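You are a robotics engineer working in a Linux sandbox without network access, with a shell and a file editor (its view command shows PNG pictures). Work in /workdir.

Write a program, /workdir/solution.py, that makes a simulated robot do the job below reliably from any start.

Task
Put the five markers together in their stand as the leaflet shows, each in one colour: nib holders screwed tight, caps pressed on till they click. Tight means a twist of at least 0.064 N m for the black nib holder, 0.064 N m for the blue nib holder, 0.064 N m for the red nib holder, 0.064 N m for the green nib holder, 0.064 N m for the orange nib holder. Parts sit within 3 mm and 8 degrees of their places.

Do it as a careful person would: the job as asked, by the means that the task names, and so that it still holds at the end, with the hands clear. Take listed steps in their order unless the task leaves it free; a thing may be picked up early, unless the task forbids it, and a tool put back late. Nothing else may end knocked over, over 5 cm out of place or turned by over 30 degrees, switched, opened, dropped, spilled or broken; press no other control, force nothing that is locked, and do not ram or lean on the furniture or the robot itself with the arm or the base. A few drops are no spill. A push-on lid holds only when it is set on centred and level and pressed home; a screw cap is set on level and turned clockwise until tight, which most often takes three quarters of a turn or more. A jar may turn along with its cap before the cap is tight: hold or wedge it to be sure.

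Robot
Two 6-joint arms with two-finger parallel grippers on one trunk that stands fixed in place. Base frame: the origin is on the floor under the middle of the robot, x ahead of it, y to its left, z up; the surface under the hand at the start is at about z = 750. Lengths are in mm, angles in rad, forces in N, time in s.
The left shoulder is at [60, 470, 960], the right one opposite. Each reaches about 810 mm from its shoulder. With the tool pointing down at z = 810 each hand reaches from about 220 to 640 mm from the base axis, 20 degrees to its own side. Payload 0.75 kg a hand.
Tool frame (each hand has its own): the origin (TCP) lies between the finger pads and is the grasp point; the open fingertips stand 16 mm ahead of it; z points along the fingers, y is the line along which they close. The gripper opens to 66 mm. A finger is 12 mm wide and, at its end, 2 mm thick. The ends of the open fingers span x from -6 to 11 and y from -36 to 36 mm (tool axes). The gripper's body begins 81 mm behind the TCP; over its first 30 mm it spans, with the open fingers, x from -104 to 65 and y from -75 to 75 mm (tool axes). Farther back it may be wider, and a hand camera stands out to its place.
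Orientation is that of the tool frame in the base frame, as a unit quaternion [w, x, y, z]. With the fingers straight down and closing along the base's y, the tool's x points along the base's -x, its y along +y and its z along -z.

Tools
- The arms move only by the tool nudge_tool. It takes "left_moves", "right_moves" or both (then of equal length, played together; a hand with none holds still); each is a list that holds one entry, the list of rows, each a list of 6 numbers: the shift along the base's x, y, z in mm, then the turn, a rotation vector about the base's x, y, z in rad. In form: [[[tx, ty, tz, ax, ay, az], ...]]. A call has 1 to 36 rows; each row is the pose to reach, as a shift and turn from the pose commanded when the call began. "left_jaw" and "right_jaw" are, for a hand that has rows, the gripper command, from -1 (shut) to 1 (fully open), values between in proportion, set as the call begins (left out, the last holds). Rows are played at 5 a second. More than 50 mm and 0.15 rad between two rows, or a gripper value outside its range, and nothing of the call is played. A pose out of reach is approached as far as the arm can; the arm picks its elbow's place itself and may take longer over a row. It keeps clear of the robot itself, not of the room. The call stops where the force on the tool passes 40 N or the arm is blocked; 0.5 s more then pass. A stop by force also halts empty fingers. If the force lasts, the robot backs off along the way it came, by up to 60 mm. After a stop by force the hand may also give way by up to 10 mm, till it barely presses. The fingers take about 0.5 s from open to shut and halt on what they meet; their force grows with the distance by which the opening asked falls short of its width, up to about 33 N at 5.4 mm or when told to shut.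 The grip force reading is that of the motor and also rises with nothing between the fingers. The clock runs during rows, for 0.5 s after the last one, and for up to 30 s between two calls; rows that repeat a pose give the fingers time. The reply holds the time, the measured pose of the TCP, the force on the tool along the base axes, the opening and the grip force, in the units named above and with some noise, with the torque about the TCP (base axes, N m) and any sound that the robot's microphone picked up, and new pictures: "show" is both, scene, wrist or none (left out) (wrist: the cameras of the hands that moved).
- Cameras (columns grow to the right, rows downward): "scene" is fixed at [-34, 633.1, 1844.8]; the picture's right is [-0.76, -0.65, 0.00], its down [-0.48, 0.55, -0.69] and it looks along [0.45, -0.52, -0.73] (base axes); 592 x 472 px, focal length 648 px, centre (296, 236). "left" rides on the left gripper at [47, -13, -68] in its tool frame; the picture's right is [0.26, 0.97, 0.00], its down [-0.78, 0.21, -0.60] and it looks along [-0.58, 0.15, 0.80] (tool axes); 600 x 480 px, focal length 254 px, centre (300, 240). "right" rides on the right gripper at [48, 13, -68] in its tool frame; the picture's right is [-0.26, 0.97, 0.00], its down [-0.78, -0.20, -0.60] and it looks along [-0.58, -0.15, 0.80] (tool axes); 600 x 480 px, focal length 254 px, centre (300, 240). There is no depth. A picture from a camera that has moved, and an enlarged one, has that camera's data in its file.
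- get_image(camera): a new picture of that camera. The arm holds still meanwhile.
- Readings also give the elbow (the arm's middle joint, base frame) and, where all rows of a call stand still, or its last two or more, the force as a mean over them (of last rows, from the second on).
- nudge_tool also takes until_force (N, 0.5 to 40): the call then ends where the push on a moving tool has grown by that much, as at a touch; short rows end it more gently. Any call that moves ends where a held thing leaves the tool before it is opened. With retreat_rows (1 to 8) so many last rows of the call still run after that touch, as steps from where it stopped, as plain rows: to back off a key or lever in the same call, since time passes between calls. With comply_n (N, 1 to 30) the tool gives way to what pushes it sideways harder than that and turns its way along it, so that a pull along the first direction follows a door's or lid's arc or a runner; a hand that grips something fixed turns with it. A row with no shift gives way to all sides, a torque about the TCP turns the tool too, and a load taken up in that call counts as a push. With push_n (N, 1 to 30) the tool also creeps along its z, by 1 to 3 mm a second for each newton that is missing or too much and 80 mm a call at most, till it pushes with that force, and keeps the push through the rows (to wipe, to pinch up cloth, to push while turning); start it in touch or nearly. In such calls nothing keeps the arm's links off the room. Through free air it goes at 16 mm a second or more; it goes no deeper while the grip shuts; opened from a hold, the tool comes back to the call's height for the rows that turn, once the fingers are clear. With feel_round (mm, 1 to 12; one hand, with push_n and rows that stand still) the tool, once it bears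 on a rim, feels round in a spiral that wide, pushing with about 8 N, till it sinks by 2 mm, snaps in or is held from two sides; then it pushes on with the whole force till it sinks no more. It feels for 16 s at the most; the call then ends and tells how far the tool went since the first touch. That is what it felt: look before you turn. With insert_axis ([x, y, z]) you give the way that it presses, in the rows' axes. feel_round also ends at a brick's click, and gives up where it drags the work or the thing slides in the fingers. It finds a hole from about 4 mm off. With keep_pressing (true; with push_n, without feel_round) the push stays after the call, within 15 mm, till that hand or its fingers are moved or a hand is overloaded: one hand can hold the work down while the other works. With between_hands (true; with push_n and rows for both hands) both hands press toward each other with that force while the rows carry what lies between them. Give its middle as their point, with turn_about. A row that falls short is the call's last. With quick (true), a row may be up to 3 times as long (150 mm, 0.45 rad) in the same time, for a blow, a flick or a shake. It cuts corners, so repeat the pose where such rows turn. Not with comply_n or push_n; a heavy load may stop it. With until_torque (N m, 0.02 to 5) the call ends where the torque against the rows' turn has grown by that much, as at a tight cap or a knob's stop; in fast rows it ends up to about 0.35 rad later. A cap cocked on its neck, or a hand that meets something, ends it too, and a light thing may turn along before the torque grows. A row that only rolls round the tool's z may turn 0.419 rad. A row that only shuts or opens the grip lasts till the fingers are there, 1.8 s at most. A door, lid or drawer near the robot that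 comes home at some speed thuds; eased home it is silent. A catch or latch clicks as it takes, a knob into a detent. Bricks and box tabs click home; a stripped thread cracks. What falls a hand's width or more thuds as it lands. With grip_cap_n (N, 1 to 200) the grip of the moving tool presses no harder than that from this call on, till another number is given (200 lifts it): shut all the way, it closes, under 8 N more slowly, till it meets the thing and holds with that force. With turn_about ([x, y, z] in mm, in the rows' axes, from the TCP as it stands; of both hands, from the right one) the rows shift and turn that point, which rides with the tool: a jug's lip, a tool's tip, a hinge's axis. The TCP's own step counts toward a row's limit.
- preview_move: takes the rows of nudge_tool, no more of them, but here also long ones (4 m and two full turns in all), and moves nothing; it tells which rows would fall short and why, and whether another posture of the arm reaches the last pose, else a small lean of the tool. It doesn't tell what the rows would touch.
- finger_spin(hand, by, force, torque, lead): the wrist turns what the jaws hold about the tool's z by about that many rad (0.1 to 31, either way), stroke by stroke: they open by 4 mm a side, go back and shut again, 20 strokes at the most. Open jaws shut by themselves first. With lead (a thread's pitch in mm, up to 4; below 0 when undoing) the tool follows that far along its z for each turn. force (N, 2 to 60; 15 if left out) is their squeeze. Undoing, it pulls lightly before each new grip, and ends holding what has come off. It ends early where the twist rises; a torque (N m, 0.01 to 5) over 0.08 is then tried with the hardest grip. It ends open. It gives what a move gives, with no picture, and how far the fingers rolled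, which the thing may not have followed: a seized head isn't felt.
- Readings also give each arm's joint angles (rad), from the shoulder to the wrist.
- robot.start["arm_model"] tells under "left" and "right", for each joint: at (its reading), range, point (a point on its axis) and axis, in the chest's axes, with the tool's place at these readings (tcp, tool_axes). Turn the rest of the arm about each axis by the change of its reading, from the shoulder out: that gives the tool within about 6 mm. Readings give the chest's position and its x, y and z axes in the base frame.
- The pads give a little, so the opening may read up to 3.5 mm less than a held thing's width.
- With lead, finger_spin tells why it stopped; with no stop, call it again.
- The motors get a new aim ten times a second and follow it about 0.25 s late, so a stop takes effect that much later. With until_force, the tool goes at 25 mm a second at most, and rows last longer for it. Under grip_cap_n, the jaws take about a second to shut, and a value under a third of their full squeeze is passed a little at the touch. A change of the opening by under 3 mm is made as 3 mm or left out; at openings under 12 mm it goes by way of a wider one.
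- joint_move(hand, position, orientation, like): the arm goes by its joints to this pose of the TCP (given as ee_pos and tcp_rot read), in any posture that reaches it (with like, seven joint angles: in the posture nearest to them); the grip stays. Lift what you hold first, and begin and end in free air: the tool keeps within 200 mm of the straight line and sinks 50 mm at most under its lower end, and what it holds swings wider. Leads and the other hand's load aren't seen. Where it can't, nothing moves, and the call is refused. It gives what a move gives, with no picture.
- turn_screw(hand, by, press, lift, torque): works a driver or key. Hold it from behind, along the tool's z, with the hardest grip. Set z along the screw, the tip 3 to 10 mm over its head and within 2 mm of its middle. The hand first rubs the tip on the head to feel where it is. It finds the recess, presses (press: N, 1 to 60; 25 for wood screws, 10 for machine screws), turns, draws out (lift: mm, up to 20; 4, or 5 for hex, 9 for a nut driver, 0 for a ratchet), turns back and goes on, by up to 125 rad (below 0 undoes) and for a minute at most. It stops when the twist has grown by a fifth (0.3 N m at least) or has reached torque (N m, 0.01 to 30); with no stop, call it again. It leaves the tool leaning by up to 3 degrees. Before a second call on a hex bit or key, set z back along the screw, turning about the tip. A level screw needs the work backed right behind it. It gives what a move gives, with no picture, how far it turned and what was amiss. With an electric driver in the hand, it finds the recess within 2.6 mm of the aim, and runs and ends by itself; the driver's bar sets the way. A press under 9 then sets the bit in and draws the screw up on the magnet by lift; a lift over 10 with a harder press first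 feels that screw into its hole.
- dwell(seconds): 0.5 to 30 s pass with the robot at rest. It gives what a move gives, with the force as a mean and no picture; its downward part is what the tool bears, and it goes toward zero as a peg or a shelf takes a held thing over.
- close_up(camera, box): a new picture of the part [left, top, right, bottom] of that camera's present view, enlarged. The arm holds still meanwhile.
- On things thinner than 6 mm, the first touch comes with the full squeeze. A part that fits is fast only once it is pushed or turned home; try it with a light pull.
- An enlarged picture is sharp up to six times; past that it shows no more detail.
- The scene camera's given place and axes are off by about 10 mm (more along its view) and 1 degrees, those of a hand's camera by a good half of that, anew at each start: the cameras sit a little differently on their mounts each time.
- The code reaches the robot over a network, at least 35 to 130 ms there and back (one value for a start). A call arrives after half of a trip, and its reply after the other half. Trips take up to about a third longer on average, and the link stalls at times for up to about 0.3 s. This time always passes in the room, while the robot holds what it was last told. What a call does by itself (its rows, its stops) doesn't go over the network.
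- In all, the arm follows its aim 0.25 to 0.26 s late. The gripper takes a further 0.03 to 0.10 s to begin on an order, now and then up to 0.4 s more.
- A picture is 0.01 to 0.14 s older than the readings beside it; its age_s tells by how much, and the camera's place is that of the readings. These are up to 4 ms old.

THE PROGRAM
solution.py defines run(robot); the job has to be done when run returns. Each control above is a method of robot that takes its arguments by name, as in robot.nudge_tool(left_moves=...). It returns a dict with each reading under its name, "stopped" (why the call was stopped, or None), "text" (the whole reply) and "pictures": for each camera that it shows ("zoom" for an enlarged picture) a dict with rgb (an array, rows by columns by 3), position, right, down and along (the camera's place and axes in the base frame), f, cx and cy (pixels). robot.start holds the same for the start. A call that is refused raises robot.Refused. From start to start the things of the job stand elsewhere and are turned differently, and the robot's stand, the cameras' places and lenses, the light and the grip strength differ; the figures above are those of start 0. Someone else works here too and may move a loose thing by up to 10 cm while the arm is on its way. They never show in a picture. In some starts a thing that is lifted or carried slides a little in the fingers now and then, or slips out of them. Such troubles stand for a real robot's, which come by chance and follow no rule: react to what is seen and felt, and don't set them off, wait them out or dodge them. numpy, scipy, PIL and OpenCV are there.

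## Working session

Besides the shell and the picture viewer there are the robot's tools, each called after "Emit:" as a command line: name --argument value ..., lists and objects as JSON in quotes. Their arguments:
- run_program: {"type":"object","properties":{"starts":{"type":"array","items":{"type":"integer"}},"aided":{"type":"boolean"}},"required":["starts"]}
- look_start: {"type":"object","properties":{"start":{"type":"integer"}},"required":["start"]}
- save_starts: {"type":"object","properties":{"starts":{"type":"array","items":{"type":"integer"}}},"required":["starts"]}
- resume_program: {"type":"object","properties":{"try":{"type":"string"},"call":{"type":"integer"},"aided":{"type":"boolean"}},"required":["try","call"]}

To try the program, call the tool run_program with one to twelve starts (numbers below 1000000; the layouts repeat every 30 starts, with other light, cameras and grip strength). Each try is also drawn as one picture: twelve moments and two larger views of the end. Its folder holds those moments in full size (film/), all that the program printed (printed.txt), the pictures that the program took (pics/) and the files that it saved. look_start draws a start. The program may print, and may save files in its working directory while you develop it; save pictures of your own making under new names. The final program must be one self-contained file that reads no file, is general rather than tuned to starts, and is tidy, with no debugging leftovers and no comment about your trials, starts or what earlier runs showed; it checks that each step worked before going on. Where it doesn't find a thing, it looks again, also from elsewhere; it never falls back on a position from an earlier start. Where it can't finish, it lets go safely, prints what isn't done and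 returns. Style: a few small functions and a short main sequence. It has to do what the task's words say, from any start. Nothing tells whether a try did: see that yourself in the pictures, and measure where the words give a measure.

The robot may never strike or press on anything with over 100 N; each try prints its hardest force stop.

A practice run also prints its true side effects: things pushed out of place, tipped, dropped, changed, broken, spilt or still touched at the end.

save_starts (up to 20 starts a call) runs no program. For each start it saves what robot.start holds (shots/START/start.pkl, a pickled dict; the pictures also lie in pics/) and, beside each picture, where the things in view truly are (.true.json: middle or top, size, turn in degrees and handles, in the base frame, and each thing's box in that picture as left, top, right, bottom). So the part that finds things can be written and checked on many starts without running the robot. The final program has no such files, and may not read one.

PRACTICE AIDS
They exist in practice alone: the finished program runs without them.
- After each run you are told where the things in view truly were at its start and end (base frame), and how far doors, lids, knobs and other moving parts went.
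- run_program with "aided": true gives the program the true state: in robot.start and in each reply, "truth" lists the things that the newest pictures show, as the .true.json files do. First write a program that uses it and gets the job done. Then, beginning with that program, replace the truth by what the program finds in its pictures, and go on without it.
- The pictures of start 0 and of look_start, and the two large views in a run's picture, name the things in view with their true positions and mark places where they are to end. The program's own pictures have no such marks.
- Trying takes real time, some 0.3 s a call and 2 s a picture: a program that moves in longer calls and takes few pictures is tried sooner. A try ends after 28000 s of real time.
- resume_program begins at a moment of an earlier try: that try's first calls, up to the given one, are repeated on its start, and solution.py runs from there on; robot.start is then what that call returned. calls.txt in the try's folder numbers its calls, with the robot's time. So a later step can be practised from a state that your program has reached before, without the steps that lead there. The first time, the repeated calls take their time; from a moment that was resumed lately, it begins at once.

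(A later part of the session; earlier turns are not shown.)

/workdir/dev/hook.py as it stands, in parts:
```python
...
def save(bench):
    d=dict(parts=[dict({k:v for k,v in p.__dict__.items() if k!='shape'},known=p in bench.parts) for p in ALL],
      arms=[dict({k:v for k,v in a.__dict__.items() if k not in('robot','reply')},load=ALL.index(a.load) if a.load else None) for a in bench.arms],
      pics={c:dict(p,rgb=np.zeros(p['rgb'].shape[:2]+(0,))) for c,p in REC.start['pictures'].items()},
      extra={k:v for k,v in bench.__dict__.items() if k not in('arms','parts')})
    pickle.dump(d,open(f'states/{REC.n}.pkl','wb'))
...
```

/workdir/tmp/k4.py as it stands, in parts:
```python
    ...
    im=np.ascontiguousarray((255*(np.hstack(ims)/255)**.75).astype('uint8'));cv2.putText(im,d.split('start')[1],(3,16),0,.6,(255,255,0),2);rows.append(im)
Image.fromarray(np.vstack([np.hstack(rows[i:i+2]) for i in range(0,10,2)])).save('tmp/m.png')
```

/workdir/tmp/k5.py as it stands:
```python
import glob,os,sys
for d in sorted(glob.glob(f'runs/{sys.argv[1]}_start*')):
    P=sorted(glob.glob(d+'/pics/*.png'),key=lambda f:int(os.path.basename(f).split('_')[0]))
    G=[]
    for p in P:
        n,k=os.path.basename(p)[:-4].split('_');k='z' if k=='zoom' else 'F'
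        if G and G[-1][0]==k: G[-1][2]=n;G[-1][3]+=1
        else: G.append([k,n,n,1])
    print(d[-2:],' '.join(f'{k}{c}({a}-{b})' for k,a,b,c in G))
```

Emit:
run_program --starts '[622,623,624,626,627,628,629,603,604,611]'

```text
start 622: the program ran to its end; ended at 2877 s after 1526 calls; force stops 0; side effects: none; picture: runs/037_start622/film.png
truly, at the start (base frame, mm): black barrel middle [389.0, -86.0, 794.0], turned -58.0 degrees; black ink cartridge middle [562.0, 160.0, 800.0], turned -90.0 degrees; blue barrel middle [614.0, 240.0, 799.0], turned -90.0 degrees; blue ink cartridge middle [406.0, 160.0, 800.0], turned -90.0 degrees; red barrel middle [406.0, 240.0, 799.0], turned -90.0 degrees; red ink cartridge middle [614.0, 160.0, 800.0], turned -90.0 degrees; green barrel middle [458.0, 240.0, 799.0], turned -90.0 degrees; green ink cartridge middle [510.0, 160.0, 800.0], turned -90.0 degrees; orange barrel middle [544.0, 88.0, 794.0], turned -168.0 degrees; orange ink cartridge middle [458.0, 160.0, 800.0], turned -90.0 degrees; black nib holder middle [410.0, -513.0, 777.0], turned -143.0 degrees; black marker cap middle [634.0, -436.0, 777.0], turned -89.0 degrees; blue nib holder middle [455.0, -330.0, 785.0], turned 80.0 degrees; blue marker cap middle [471.0, -516.0, 769.0], turned 10.0 degrees; red nib holder middle [621.0, -222.0, 777.0], turned 158.0 degrees; red marker cap middle [547.0, -515.0, 769.0], turned -56.0 degrees
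truly, at the end (base frame, mm): black barrel middle [515.0, 16.0, 804.0], turned 0.0 degrees; black ink cartridge middle [515.0, 15.0, 815.0], turned -79.0 degrees; blue barrel middle [515.0, -42.0, 804.0], turned 180.0 degrees; red barrel middle [515.0, -100.0, 804.0], turned -90.0 degrees; red ink cartridge middle [514.0, -100.0, 815.0], turned -36.0 degrees; green barrel middle [515.0, -158.0, 804.0], turned -90.0 degrees; green ink cartridge middle [515.0, -159.0, 815.0], turned -145.0 degrees; orange barrel middle [515.0, -216.0, 804.0], turned 90.0 degrees; black nib holder middle [515.0, 16.0, 868.0], turned 153.0 degrees; blue nib holder middle [515.0, -42.0, 868.0], turned -19.0 degrees; blue marker cap middle [515.0, -42.0, 884.0], turned -22.0 degrees; red nib holder middle [515.0, -100.0, 868.0], turned 158.0 degrees; red marker cap middle [515.0, -100.0, 884.0], turned 26.0 degrees; green nib holder middle [515.0, -158.0, 868.0], turned -98.0 degrees; green marker cap middle [515.0, -158.0, 884.0], turned -83.0 degrees; orange nib holder middle [515.0, -216.0, 868.0], turned -113.0 degrees
All five markers are assembled.

start 623: the program ran to its end; ended at 2932 s after 1670 calls; force stops 0; side effects: none; picture: runs/037_start623/film.png
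truly, at the start (base frame, mm): black barrel middle [600.0, 423.0, 794.0], turned 111.0 degrees; black ink cartridge middle [612.0, 260.0, 800.0], turned -90.0 degrees; blue barrel middle [664.0, 340.0, 799.0], turned -90.0 degrees; blue ink cartridge middle [456.0, 260.0, 800.0], turned -90.0 degrees; red barrel middle [456.0, 340.0, 799.0], turned -90.0 degrees; red ink cartridge middle [664.0, 260.0, 800.0], turned -90.0 degrees; green barrel middle [508.0, 340.0, 799.0], turned -90.0 degrees; green ink cartridge middle [560.0, 260.0, 800.0], turned -90.0 degrees; orange barrel middle [442.0, 126.0, 794.0], turned 113.0 degrees; orange ink cartridge middle [508.0, 260.0, 800.0], turned -90.0 degrees; black nib holder middle [460.0, -45.0, 777.0], turned 126.0 degrees; black marker cap middle [664.0, -340.0, 777.0], turned -90.0 degrees; blue nib holder middle [648.0, -291.0, 785.0], turned 42.0 degrees; blue marker cap middle [471.0, -408.0, 769.0], turned 145.0 degrees; red nib holder middle [445.0, -139.0, 777.0], turned 0.0 degrees; red marker cap middle [486.0, -139.0, 769.0], turned 110.0 degrees
truly, at the end (base frame, mm): black barrel middle [565.0, 116.0, 804.0], turned -180.0 degrees; black ink cartridge middle [564.0, 115.0, 815.0], turned -78.0 degrees; blue barrel middle [565.0, 58.0, 804.0], turned -90.0 degrees; blue ink cartridge middle [565.0, 57.0, 815.0], turned -170.0 degrees; red barrel middle [565.0, 0.0, 804.0], turned 0.0 degrees; green barrel middle [565.0, -58.0, 804.0], turned 180.0 degrees; green ink cartridge middle [565.0, -59.0, 815.0], turned -33.0 degrees; orange barrel middle [565.0, -116.0, 804.0], turned 90.0 degrees; orange ink cartridge middle [565.0, -116.0, 815.0], turned -154.0 degrees; black nib holder middle [565.0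, 116.0, 868.0], turned 105.0 degrees; black marker cap middle [565.0, 116.0, 884.0], turned 86.0 degrees; blue nib holder middle [565.0, 58.0, 868.0], turned -110.0 degrees; blue marker cap middle [565.0, 58.0, 884.0], turned -100.0 degrees; red nib holder middle [565.0, 0.0, 868.0], turned 36.0 degrees; red marker cap middle [565.0, 0.0, 884.0], turned 166.0 degrees; green nib holder middle [565.0, -58.0, 868.0], turned -62.0 degrees
All five markers are assembled.

start 624: the program ran to its end; ended at 2723 s after 1489 calls; force stops 0; side effects: none; picture: runs/037_start624/film.png
truly, at the start (base frame, mm): black barrel middle [393.0, -35.0, 794.0], turned 68.0 degrees; black ink cartridge middle [563.0, 170.0, 800.0], turned -89.0 degrees; blue barrel middle [614.0, 250.0, 799.0], turned -89.0 degrees; blue ink cartridge middle [407.0, 168.0, 800.0], turned -89.0 degrees; red barrel middle [406.0, 248.0, 799.0], turned -89.0 degrees; red ink cartridge middle [615.0, 170.0, 800.0], turned -89.0 degrees; green barrel middle [458.0, 248.0, 799.0], turned -89.0 degrees; green ink cartridge middle [511.0, 169.0, 800.0], turned -89.0 degrees; orange barrel middle [390.0, 23.0, 794.0], turned -28.0 degrees; orange ink cartridge middle [459.0, 168.0, 800.0], turned -89.0 degrees; black nib holder middle [763.0, -429.0, 777.0], turned 114.0 degrees; black marker cap middle [614.0, -440.0, 777.0], turned -90.0 degrees; blue nib holder middle [391.0, -94.0, 777.0], turned -170.0 degrees; blue marker cap middle [402.0, -265.0, 769.0], turned -36.0 degrees; red nib holder middle [718.0, -392.0, 777.0], turned 174.0 degrees; red marker cap middle [761.0, -372.0, 769.0], turned 175.0 degrees
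truly, at the end (base frame, mm): black barrel middle [515.0, 16.0, 804.0], turned 0.0 degrees; black ink cartridge middle [515.0, 16.0, 815.0], turned -77.0 degrees; blue barrel middle [515.0, -42.0, 804.0], turned -90.0 degrees; blue ink cartridge middle [515.0, -43.0, 815.0], turned -141.0 degrees; red barrel middle [515.0, -100.0, 804.0], turned 90.0 degrees; red ink cartridge middle [515.0, -101.0, 815.0], turned -33.0 degrees; green barrel middle [515.0, -158.0, 804.0], turned -90.0 degrees; green ink cartridge middle [514.0, -158.0, 815.0], turned -147.0 degrees; orange barrel middle [515.0, -216.0, 804.0], turned 0.0 degrees; orange ink cartridge middle [514.0, -216.0, 815.0], turned -54.0 degrees; black nib holder middle [515.0, 16.0, 868.0], turned 115.0 degrees; black marker cap middle [515.0, 16.0, 884.0], turned -20.0 degrees; blue nib holder middle [515.0, -42.0, 868.0], turned 82.0 degrees; blue marker cap middle [515.0, -42.0, 884.0], turned 90.0 degrees; green nib holder middle [515.0, -158.0, 868.0], turned 146.0 degrees; green marker cap middle [515.0, -158.0, 884.0], turned 70.0 degrees
All five markers are assembled.

start 626: the program ran to its end; ended at 3041 s after 1680 calls; force stops 0; side effects: none; picture: runs/037_start626/film.png
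truly, at the start (base frame, mm): black barrel middle [446.0, 172.0, 794.0], turned 92.0 degrees; black ink cartridge middle [612.0, 260.0, 800.0], turned -90.0 degrees; blue barrel middle [664.0, 340.0, 799.0], turned -90.0 degrees; blue ink cartridge middle [456.0, 260.0, 800.0], turned -90.0 degrees; red barrel middle [456.0, 340.0, 799.0], turned -90.0 degrees; red ink cartridge middle [664.0, 260.0, 800.0], turned -90.0 degrees; green barrel middle [508.0, 340.0, 799.0], turned -90.0 degrees; green ink cartridge middle [560.0, 260.0, 800.0], turned -90.0 degrees; orange barrel middle [729.0, 293.0, 794.0], turned -14.0 degrees; orange ink cartridge middle [508.0, 260.0, 800.0], turned -90.0 degrees; black nib holder middle [438.0, -46.0, 777.0], turned 122.0 degrees; black marker cap middle [673.0, -338.0, 777.0], turned -92.0 degrees; blue nib holder middle [684.0, -298.0, 785.0], turned -159.0 degrees; blue marker cap middle [422.0, -402.0, 769.0], turned -93.0 degrees; red nib holder middle [547.0, -225.0, 785.0], turned 94.0 degrees; red marker cap middle [484.0, -197.0, 760.0], turned 3.0 degrees
truly, at the end (base frame, mm): black barrel middle [565.0, 116.0, 804.0], turned 0.0 degrees; black ink cartridge middle [564.0, 116.0, 815.0], turned -78.0 degrees; blue barrel middle [565.0, 58.0, 804.0], turned -90.0 degrees; blue ink cartridge middle [564.0, 58.0, 815.0], turned -171.0 degrees; red barrel middle [565.0, 0.0, 804.0], turned 1.0 degrees; red ink cartridge middle [565.0, 0.0, 815.0], turned -57.0 degrees; green barrel middle [565.0, -58.0, 804.0], turned 180.0 degrees; green ink cartridge middle [565.0, -58.0, 815.0], turned -12.0 degrees; orange barrel middle [565.0, -116.0, 804.0], turned 90.0 degrees; orange ink cartridge middle [564.0, -116.0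, 815.0], turned 78.0 degrees; black nib holder middle [565.0, 116.0, 868.0], turned 108.0 degrees; black marker cap middle [565.0, 116.0, 884.0], turned 49.0 degrees; blue nib holder middle [565.0, 58.0, 868.0], turned -49.0 degrees; blue marker cap middle [565.0, 58.0, 884.0], turned 20.0 degrees; red nib holder middle [565.0, 0.0, 868.0], turned 45.0 degrees; red marker cap middle [565.0, 0.0, 884.0], turned -23.0 degrees
All five markers are assembled.

start 627: the program ran to its end; ended at 2980 s after 1627 calls; force stops 0; side effects: none; picture: runs/037_start627/film.png
truly, at the start (base frame, mm): black barrel middle [625.0, 509.0, 794.0], turned 89.0 degrees; black ink cartridge middle [562.0, 360.0, 800.0], turned -90.0 degrees; blue barrel middle [614.0, 440.0, 799.0], turned -90.0 degrees; blue ink cartridge middle [406.0, 360.0, 800.0], turned -90.0 degrees; red barrel middle [406.0, 440.0, 799.0], turned -90.0 degrees; red ink cartridge middle [614.0, 360.0, 800.0], turned -90.0 degrees; green barrel middle [458.0, 440.0, 799.0], turned -90.0 degrees; green ink cartridge middle [510.0, 360.0, 800.0], turned -90.0 degrees; orange barrel middle [409.0, 130.0, 794.0], turned 10.0 degrees; orange ink cartridge middle [458.0, 360.0, 800.0], turned -90.0 degrees; black nib holder middle [608.0, 15.0, 777.0], turned 30.0 degrees; black marker cap middle [614.0, -240.0, 777.0], turned -90.0 degrees; blue nib holder middle [499.0, -309.0, 777.0], turned 16.0 degrees; blue marker cap middle [427.0, -137.0, 777.0], turned -93.0 degrees; red nib holder middle [499.0, -97.0, 777.0], turned -126.0 degrees; red marker cap middle [399.0, -72.0, 769.0], turned -14.0 degrees
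truly, at the end (base frame, mm): black barrel middle [515.0, 216.0, 804.0], turned 0.0 degrees; blue barrel middle [515.0, 158.0, 804.0], turned 180.0 degrees; red barrel middle [515.0, 100.0, 804.0], turned -90.0 degrees; green barrel middle [515.0, 42.0, 804.0], turned 0.0 degrees; orange barrel middle [515.0, -16.0, 804.0], turned 0.0 degrees; black nib holder middle [515.0, 216.0, 868.0], turned -3.0 degrees; black marker cap middle [515.0, 216.0, 884.0], turned 63.0 degrees; blue nib holder middle [515.0, 158.0, 868.0], turned 81.0 degrees; blue marker cap middle [515.0, 158.0, 884.0], turned -49.0 degrees; red nib holder middle [515.0, 100.0, 868.0], turned -61.0 degrees; red marker cap middle [515.0, 100.0, 884.0], turned 5.0 degrees; green nib holder middle [515.0, 42.0, 868.0], turned 161.0 degrees; green marker cap middle [515.0, 42.0, 884.0], turned 11.0 degrees; orange nib holder middle [515.0, -16.0, 868.0], turned 12.0 degrees; orange marker cap middle [515.0, -16.0, 884.0], turned -150.0 degrees; barrel rack middle [509.0, 400.0, 762.0], turned -90.0 degrees
All five markers are assembled.

start 628: the program ran to its end; ended at 2752 s after 1556 calls; force stops 0; side effects: none; picture: runs/037_start628/film.png
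truly, at the start (base frame, mm): black barrel middle [398.0, 98.0, 794.0], turned -89.0 degrees; black ink cartridge middle [562.0, 260.0, 800.0], turned -90.0 degrees; blue barrel middle [614.0, 340.0, 799.0], turned -90.0 degrees; blue ink cartridge middle [406.0, 260.0, 800.0], turned -90.0 degrees; red barrel middle [406.0, 340.0, 799.0], turned -90.0 degrees; red ink cartridge middle [614.0, 260.0, 800.0], turned -90.0 degrees; green barrel middle [458.0, 340.0, 799.0], turned -90.0 degrees; green ink cartridge middle [510.0, 260.0, 800.0], turned -90.0 degrees; orange barrel middle [660.0, 269.0, 794.0], turned -47.0 degrees; orange ink cartridge middle [458.0, 260.0, 800.0], turned -90.0 degrees; black nib holder middle [517.0, -407.0, 777.0], turned 60.0 degrees; black marker cap middle [614.0, -340.0, 777.0], turned -90.0 degrees; blue nib holder middle [663.0, -287.0, 777.0], turned 60.0 degrees; blue marker cap middle [614.0, -148.0, 769.0], turned -177.0 degrees; red nib holder middle [379.0, -418.0, 777.0], turned -18.0 degrees; red marker cap middle [398.0, -89.0, 769.0], turned 1.0 degrees
truly, at the end (base frame, mm): black barrel middle [515.0, 116.0, 804.0], turned 180.0 degrees; black ink cartridge middle [515.0, 116.0, 815.0], turned -101.0 degrees; blue barrel middle [515.0, 58.0, 804.0], turned 180.0 degrees; blue ink cartridge middle [515.0, 57.0, 815.0], turned 168.0 degrees; red barrel middle [515.0, 0.0, 804.0], turned 180.0 degrees; red ink cartridge middle [515.0, 0.0, 815.0], turned -56.0 degrees; green barrel middle [515.0, -58.0, 804.0], turned -90.0 degrees; green ink cartridge middle [514.0, -58.0, 815.0], turned -34.0 degrees; orange barrel middle [515.0, -116.0, 804.0], turned -180.0 degrees; orange ink cartridge middle [515.0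, -116.0, 815.0], turned -135.0 degrees; black nib holder middle [515.0, 116.0, 868.0], turned 30.0 degrees; black marker cap middle [515.0, 116.0, 884.0], turned 75.0 degrees; blue nib holder middle [515.0, 58.0, 868.0], turned 102.0 degrees; blue marker cap middle [515.0, 58.0, 884.0], turned 175.0 degrees; red nib holder middle [515.0, 0.0, 868.0], turned -61.0 degrees; green marker cap middle [515.0, -58.0, 884.0], turned 39.0 degrees
All five markers are assembled.

start 629: the program ran to its end; ended at 2730 s after 1504 calls; force stops 0; side effects: none; picture: runs/037_start629/film.png
truly, at the start (base frame, mm): black barrel middle [673.0, 358.0, 794.0], turned 149.0 degrees; black ink cartridge middle [562.0, 260.0, 800.0], turned -90.0 degrees; blue barrel middle [614.0, 340.0, 799.0], turned -90.0 degrees; blue ink cartridge middle [406.0, 260.0, 800.0], turned -90.0 degrees; red barrel middle [406.0, 340.0, 799.0], turned -90.0 degrees; red ink cartridge middle [614.0, 260.0, 800.0], turned -90.0 degrees; green barrel middle [458.0, 340.0, 799.0], turned -90.0 degrees; green ink cartridge middle [510.0, 260.0, 800.0], turned -90.0 degrees; orange barrel middle [696.0, 245.0, 794.0], turned 73.0 degrees; orange ink cartridge middle [458.0, 260.0, 800.0], turned -90.0 degrees; black nib holder middle [392.0, 131.0, 777.0], turned 56.0 degrees; black marker cap middle [601.0, -343.0, 777.0], turned -79.0 degrees; blue nib holder middle [535.0, -370.0, 785.0], turned -62.0 degrees; blue marker cap middle [746.0, -248.0, 769.0], turned -154.0 degrees; red nib holder middle [388.0, -133.0, 777.0], turned -118.0 degrees; red marker cap middle [388.0, 12.0, 769.0], turned -15.0 degrees
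truly, at the end (base frame, mm): black barrel middle [515.0, 116.0, 804.0], turned 90.0 degrees; black ink cartridge middle [515.0, 116.0, 815.0], turned -100.0 degrees; blue barrel middle [515.0, 58.0, 804.0], turned 180.0 degrees; blue ink cartridge middle [515.0, 57.0, 815.0], turned 140.0 degrees; red barrel middle [515.0, 0.0, 804.0], turned 180.0 degrees; red ink cartridge middle [514.0, 0.0, 815.0], turned -56.0 degrees; green barrel middle [515.0, -58.0, 804.0], turned 180.0 degrees; green ink cartridge middle [515.0, -58.0, 815.0], turned -24.0 degrees; orange barrel middle [515.0, -116.0, 804.0], turned -90.0 degrees; orange ink cartridge middle [515.0, -117.0, 815.0], turned -143.0 degrees; black nib holder middle [515.0, 116.0, 868.0], turned 87.0 degrees; black marker cap middle [515.0, 116.0, 884.0], turned 6.0 degrees; blue nib holder middle [515.0, 58.0, 868.0], turned -101.0 degrees; blue marker cap middle [515.0, 58.0, 884.0], turned -114.0 degrees; red nib holder middle [515.0, 0.0, 868.0], turned -59.0 degrees; red marker cap middle [515.0, 0.0, 884.0], turned -55.0 degrees
All five markers are assembled.

start 603: the program ran to its end; ended at 3079 s after 1760 calls; force stops 0; side effects: none; picture: runs/037_start603/film.png
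truly, at the start (base frame, mm): black barrel middle [434.0, 167.0, 794.0], turned -113.0 degrees; black ink cartridge middle [612.0, 260.0, 800.0], turned -90.0 degrees; blue barrel middle [664.0, 340.0, 799.0], turned -90.0 degrees; blue ink cartridge middle [456.0, 260.0, 800.0], turned -90.0 degrees; red barrel middle [456.0, 340.0, 799.0], turned -90.0 degrees; red ink cartridge middle [664.0, 260.0, 800.0], turned -90.0 degrees; green barrel middle [508.0, 340.0, 799.0], turned -90.0 degrees; green ink cartridge middle [560.0, 260.0, 800.0], turned -90.0 degrees; orange barrel middle [527.0, 417.0, 794.0], turned -19.0 degrees; orange ink cartridge middle [508.0, 260.0, 800.0], turned -90.0 degrees; black nib holder middle [650.0, -163.0, 761.0], turned -2.0 degrees; black marker cap middle [664.0, -340.0, 777.0], turned -90.0 degrees; blue nib holder middle [472.0, -399.0, 777.0], turned -23.0 degrees; blue marker cap middle [454.0, -39.0, 769.0], turned -87.0 degrees; red nib holder middle [672.0, -54.0, 777.0], turned 88.0 degrees; red marker cap middle [547.0, -410.0, 769.0], turned -112.0 degrees
truly, at the end (base frame, mm): black barrel middle [565.0, 116.0, 804.0], turned 180.0 degrees; black ink cartridge middle [564.0, 116.0, 815.0], turned -79.0 degrees; blue barrel middle [565.0, 58.0, 804.0], turned -90.0 degrees; blue ink cartridge middle [565.0, 59.0, 815.0], turned -147.0 degrees; red barrel middle [565.0, 0.0, 804.0], turned 90.0 degrees; red ink cartridge middle [565.0, 0.0, 815.0], turned -56.0 degrees; green barrel middle [565.0, -58.0, 804.0], turned 90.0 degrees; green ink cartridge middle [565.0, -58.0, 815.0], turned -34.0 degrees; orange barrel middle [565.0, -116.0, 804.0], turned 90.0 degrees; orange ink cartridge middle [565.0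, -116.0, 815.0], turned 74.0 degrees; black nib holder middle [565.0, 116.0, 868.0], turned 179.0 degrees; black marker cap middle [565.0, 116.0, 884.0], turned 80.0 degrees; blue nib holder middle [565.0, 58.0, 868.0], turned 93.0 degrees; blue marker cap middle [565.0, 58.0, 884.0], turned -39.0 degrees; red nib holder middle [565.0, 0.0, 868.0], turned 109.0 degrees; red marker cap middle [565.0, 0.0, 884.0], turned -131.0 degrees
All five markers are assembled.

start 604: the program ran to its end; ended at 2853 s after 1523 calls; force stops 0; side effects: none; picture: runs/037_start604/film.png
truly, at the start (base frame, mm): black barrel middle [411.0, 381.0, 794.0], turned -113.0 degrees; black ink cartridge middle [562.0, 210.0, 800.0], turned -90.0 degrees; blue barrel middle [614.0, 290.0, 799.0], turned -90.0 degrees; blue ink cartridge middle [406.0, 210.0, 800.0], turned -90.0 degrees; red barrel middle [406.0, 290.0, 799.0], turned -90.0 degrees; red ink cartridge middle [614.0, 210.0, 800.0], turned -90.0 degrees; green barrel middle [458.0, 290.0, 799.0], turned -90.0 degrees; green ink cartridge middle [510.0, 210.0, 800.0], turned -90.0 degrees; orange barrel middle [717.0, 213.0, 794.0], turned 106.0 degrees; orange ink cartridge middle [458.0, 210.0, 800.0], turned -90.0 degrees; black nib holder middle [685.0, -323.0, 777.0], turned 53.0 degrees; black marker cap middle [614.0, -390.0, 777.0], turned -90.0 degrees; blue nib holder middle [402.0, -20.0, 777.0], turned 118.0 degrees; blue marker cap middle [443.0, -453.0, 769.0], turned -143.0 degrees; red nib holder middle [512.0, -244.0, 777.0], turned -2.0 degrees; red marker cap middle [632.0, -163.0, 769.0], turned 1.0 degrees
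truly, at the end (base frame, mm): black barrel middle [515.0, 66.0, 804.0], turned 90.0 degrees; black ink cartridge middle [515.0, 66.0, 815.0], turned -78.0 degrees; blue barrel middle [515.0, 8.0, 804.0], turned -90.0 degrees; blue ink cartridge middle [514.0, 7.0, 815.0], turned 169.0 degrees; red barrel middle [515.0, -50.0, 804.0], turned 90.0 degrees; red ink cartridge middle [515.0, -50.0, 815.0], turned -160.0 degrees; green barrel middle [515.0, -108.0, 804.0], turned -90.0 degrees; green ink cartridge middle [515.0, -108.0, 815.0], turned -33.0 degrees; orange barrel middle [515.0, -166.0, 804.0], turned -90.0 degrees; orange ink cartridge middle [515.0, -166.0, 815.0], turned -129.0 degrees; black nib holder middle [515.0, 66.0, 868.0], turned 178.0 degrees; black marker cap middle [515.0, 66.0, 884.0], turned 9.0 degrees; blue nib holder middle [515.0, 8.0, 868.0], turned 78.0 degrees; blue marker cap middle [515.0, 8.0, 884.0], turned -178.0 degrees; red nib holder middle [515.0, -50.0, 868.0], turned -12.0 degrees; red marker cap middle [515.0, -50.0, 884.0], turned 32.0 degrees
All five markers are assembled.

start 611: the program ran to its end; ended at 2736 s after 1531 calls; force stops 0; side effects: none; picture: runs/037_start611/film.png
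truly, at the start (base frame, mm): black barrel middle [753.0, 319.0, 794.0], turned -2.0 degrees; black ink cartridge middle [562.0, 260.0, 800.0], turned -90.0 degrees; blue barrel middle [614.0, 340.0, 799.0], turned -90.0 degrees; blue ink cartridge middle [406.0, 260.0, 800.0], turned -90.0 degrees; red barrel middle [406.0, 340.0, 799.0], turned -90.0 degrees; red ink cartridge middle [614.0, 260.0, 800.0], turned -90.0 degrees; green barrel middle [458.0, 340.0, 799.0], turned -90.0 degrees; green ink cartridge middle [510.0, 260.0, 800.0], turned -90.0 degrees; orange barrel middle [693.0, 278.0, 794.0], turned -99.0 degrees; orange ink cartridge middle [458.0, 260.0, 800.0], turned -90.0 degrees; black nib holder middle [415.0, -92.0, 777.0], turned -115.0 degrees; black marker cap middle [624.0, -336.0, 777.0], turned -91.0 degrees; blue nib holder middle [487.0, -182.0, 761.0], turned -4.0 degrees; blue marker cap middle [425.0, -174.0, 769.0], turned -163.0 degrees; red nib holder middle [663.0, -147.0, 759.0], turned 15.0 degrees; red marker cap middle [575.0, -256.0, 777.0], turned 145.0 degrees
truly, at the end (base frame, mm): black barrel middle [515.0, 116.0, 804.0], turned -90.0 degrees; black ink cartridge middle [515.0, 115.0, 815.0], turned -94.0 degrees; blue barrel middle [515.0, 58.0, 804.0], turned -90.0 degrees; blue ink cartridge middle [514.0, 58.0, 815.0], turned 153.0 degrees; red barrel middle [515.0, 0.0, 804.0], turned 180.0 degrees; red ink cartridge middle [515.0, 0.0, 815.0], turned -56.0 degrees; green barrel middle [515.0, -58.0, 804.0], turned -180.0 degrees; green ink cartridge middle [515.0, -58.0, 815.0], turned -34.0 degrees; orange barrel middle [515.0, -116.0, 804.0], turned 180.0 degrees; orange ink cartridge middle [515.0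, -116.0, 815.0], turned 170.0 degrees; black nib holder middle [515.0, 116.0, 868.0], turned -147.0 degrees; black marker cap middle [515.0, 116.0, 884.0], turned 72.0 degrees; blue nib holder middle [515.0, 58.0, 868.0], turned -47.0 degrees; blue marker cap middle [515.0, 58.0, 884.0], turned 160.0 degrees; red nib holder middle [515.0, 0.0, 868.0], turned -125.0 degrees; red marker cap middle [515.0, 0.0, 884.0], turned 105.0 degrees
All five markers are assembled.
```

```bash
cd /workdir && cmp solution.py tmp/final_036.py && echo "clean file in place"; python tmp/k5.py 037; python - <<'E'
import glob,numpy as np,cv2
from PIL import Image
ims=[]
for d in sorted(glob.glob('runs/037_start*')):
    im=np.array(Image.open(sorted(glob.glob(d+'/film/*'))[-1]).convert('RGB'));h,w=im.shape[:2]
    r=int(h*.33);im=np.ascontiguousarray(cv2.resize((255*(im[h//2-r:h//2+r,w//2-r:w//2+r]/255)**.75).astype('uint8'),(390,390),interpolation=cv2.INTER_CUBIC))
    cv2.putText(im,d.split('start')[1],(3,16),0,.6,(255,255,0),2);ims.append(im)
Image.fromarray(np.vstack([np.hstack(ims[:5]),np.hstack(ims[5:])])).save('tmp/m.png')
E
```

```text
clean file in place
03 F43(000-158) z172(163-1831)
04 F43(000-156) z157(160-1591)
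11 F43(000-158) z154(162-1599)
22 F43(000-156) z153(161-1595)
23 F47(000-170) z159(175-1741)
24 F43(000-157) z146(161-1557)
26 F43(000-157) z164(162-1750)
27 F43(000-155) z137(160-1563) F8(1569-1592) z15(1596-1698)
28 F43(000-159) z154(164-1625)
29 F43(000-160) z146(165-1573)
```

View /workdir/tmp/m.png

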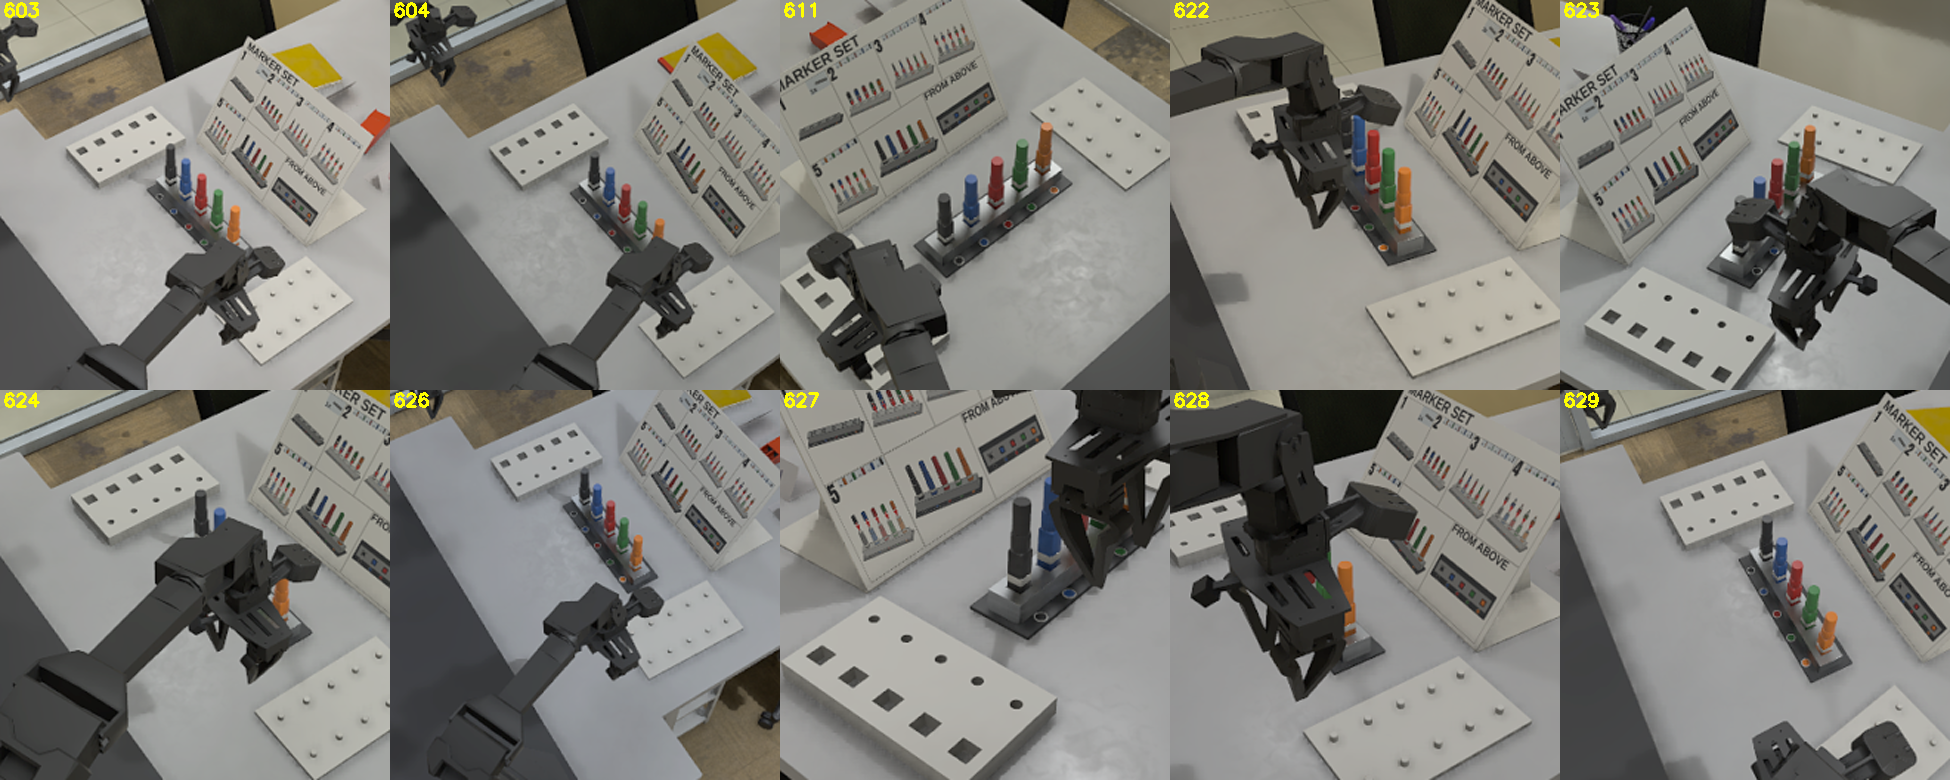

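```bash
cd /workdir && python - <<'E'
import glob,os,numpy as np,cv2
from PIL import Image
def pics(s): return sorted(glob.glob(f'runs/037_start{s}/pics/*.png'),key=lambda f:int(os.path.basename(f).split('_')[0]))
def tile(p):
    im=np.ascontiguousarray((255*(np.array(Image.open(p).convert('RGB').resize((130,104)))/255)**.75).astype('uint8'))
    cv2.putText(im,p.split('start')[1][:3]+':'+os.path.basename(p).split('_')[0],(2,11),0,.38,(255,255,0));return im
rows=[[tile(p) for p in pics(s)[-29::2]] for s in (622,623,624,628)]+[[tile(p) for p in pics(627)[-25:-22]+pics(627)[-15:-3]]]
Image.fromarray(np.vstack([np.hstack(r) for r in rows])).save('tmp/m.png')
E
```

```text
(no output)
```

View /workdir/tmp/m.png

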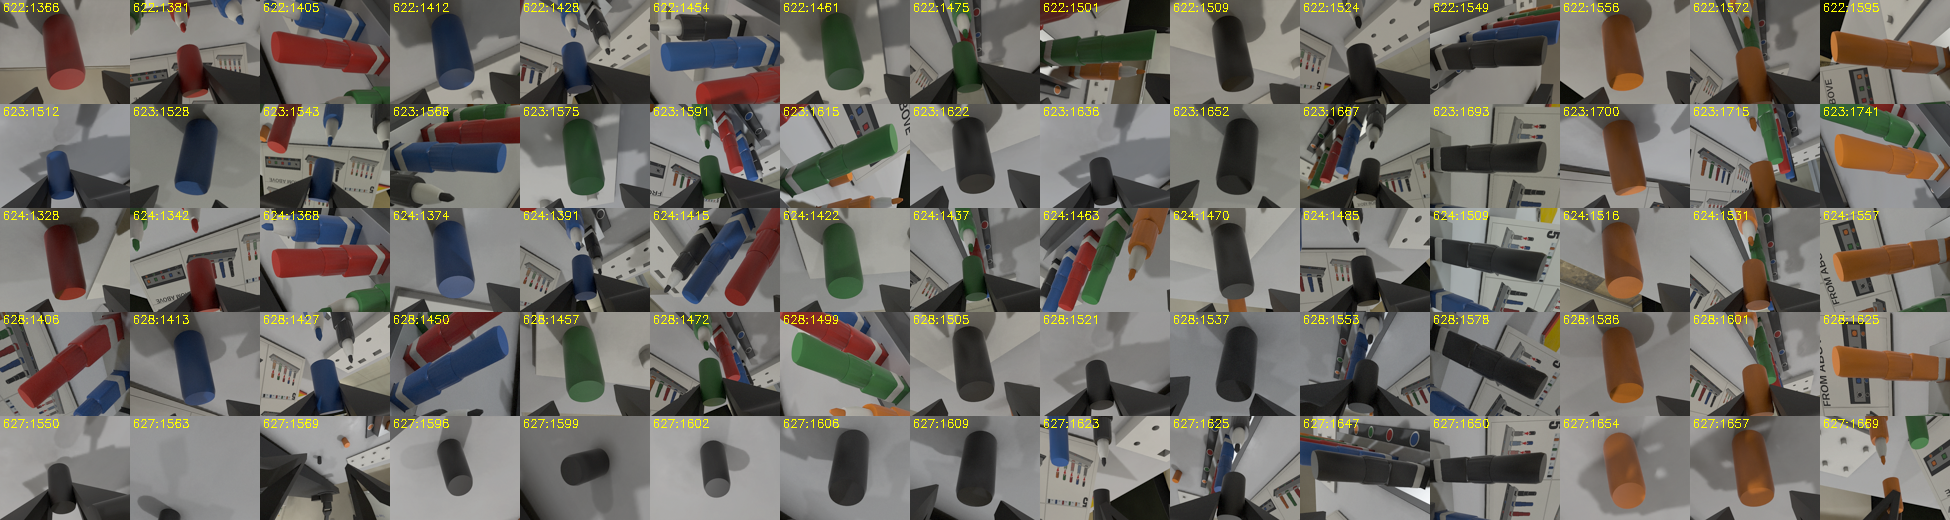

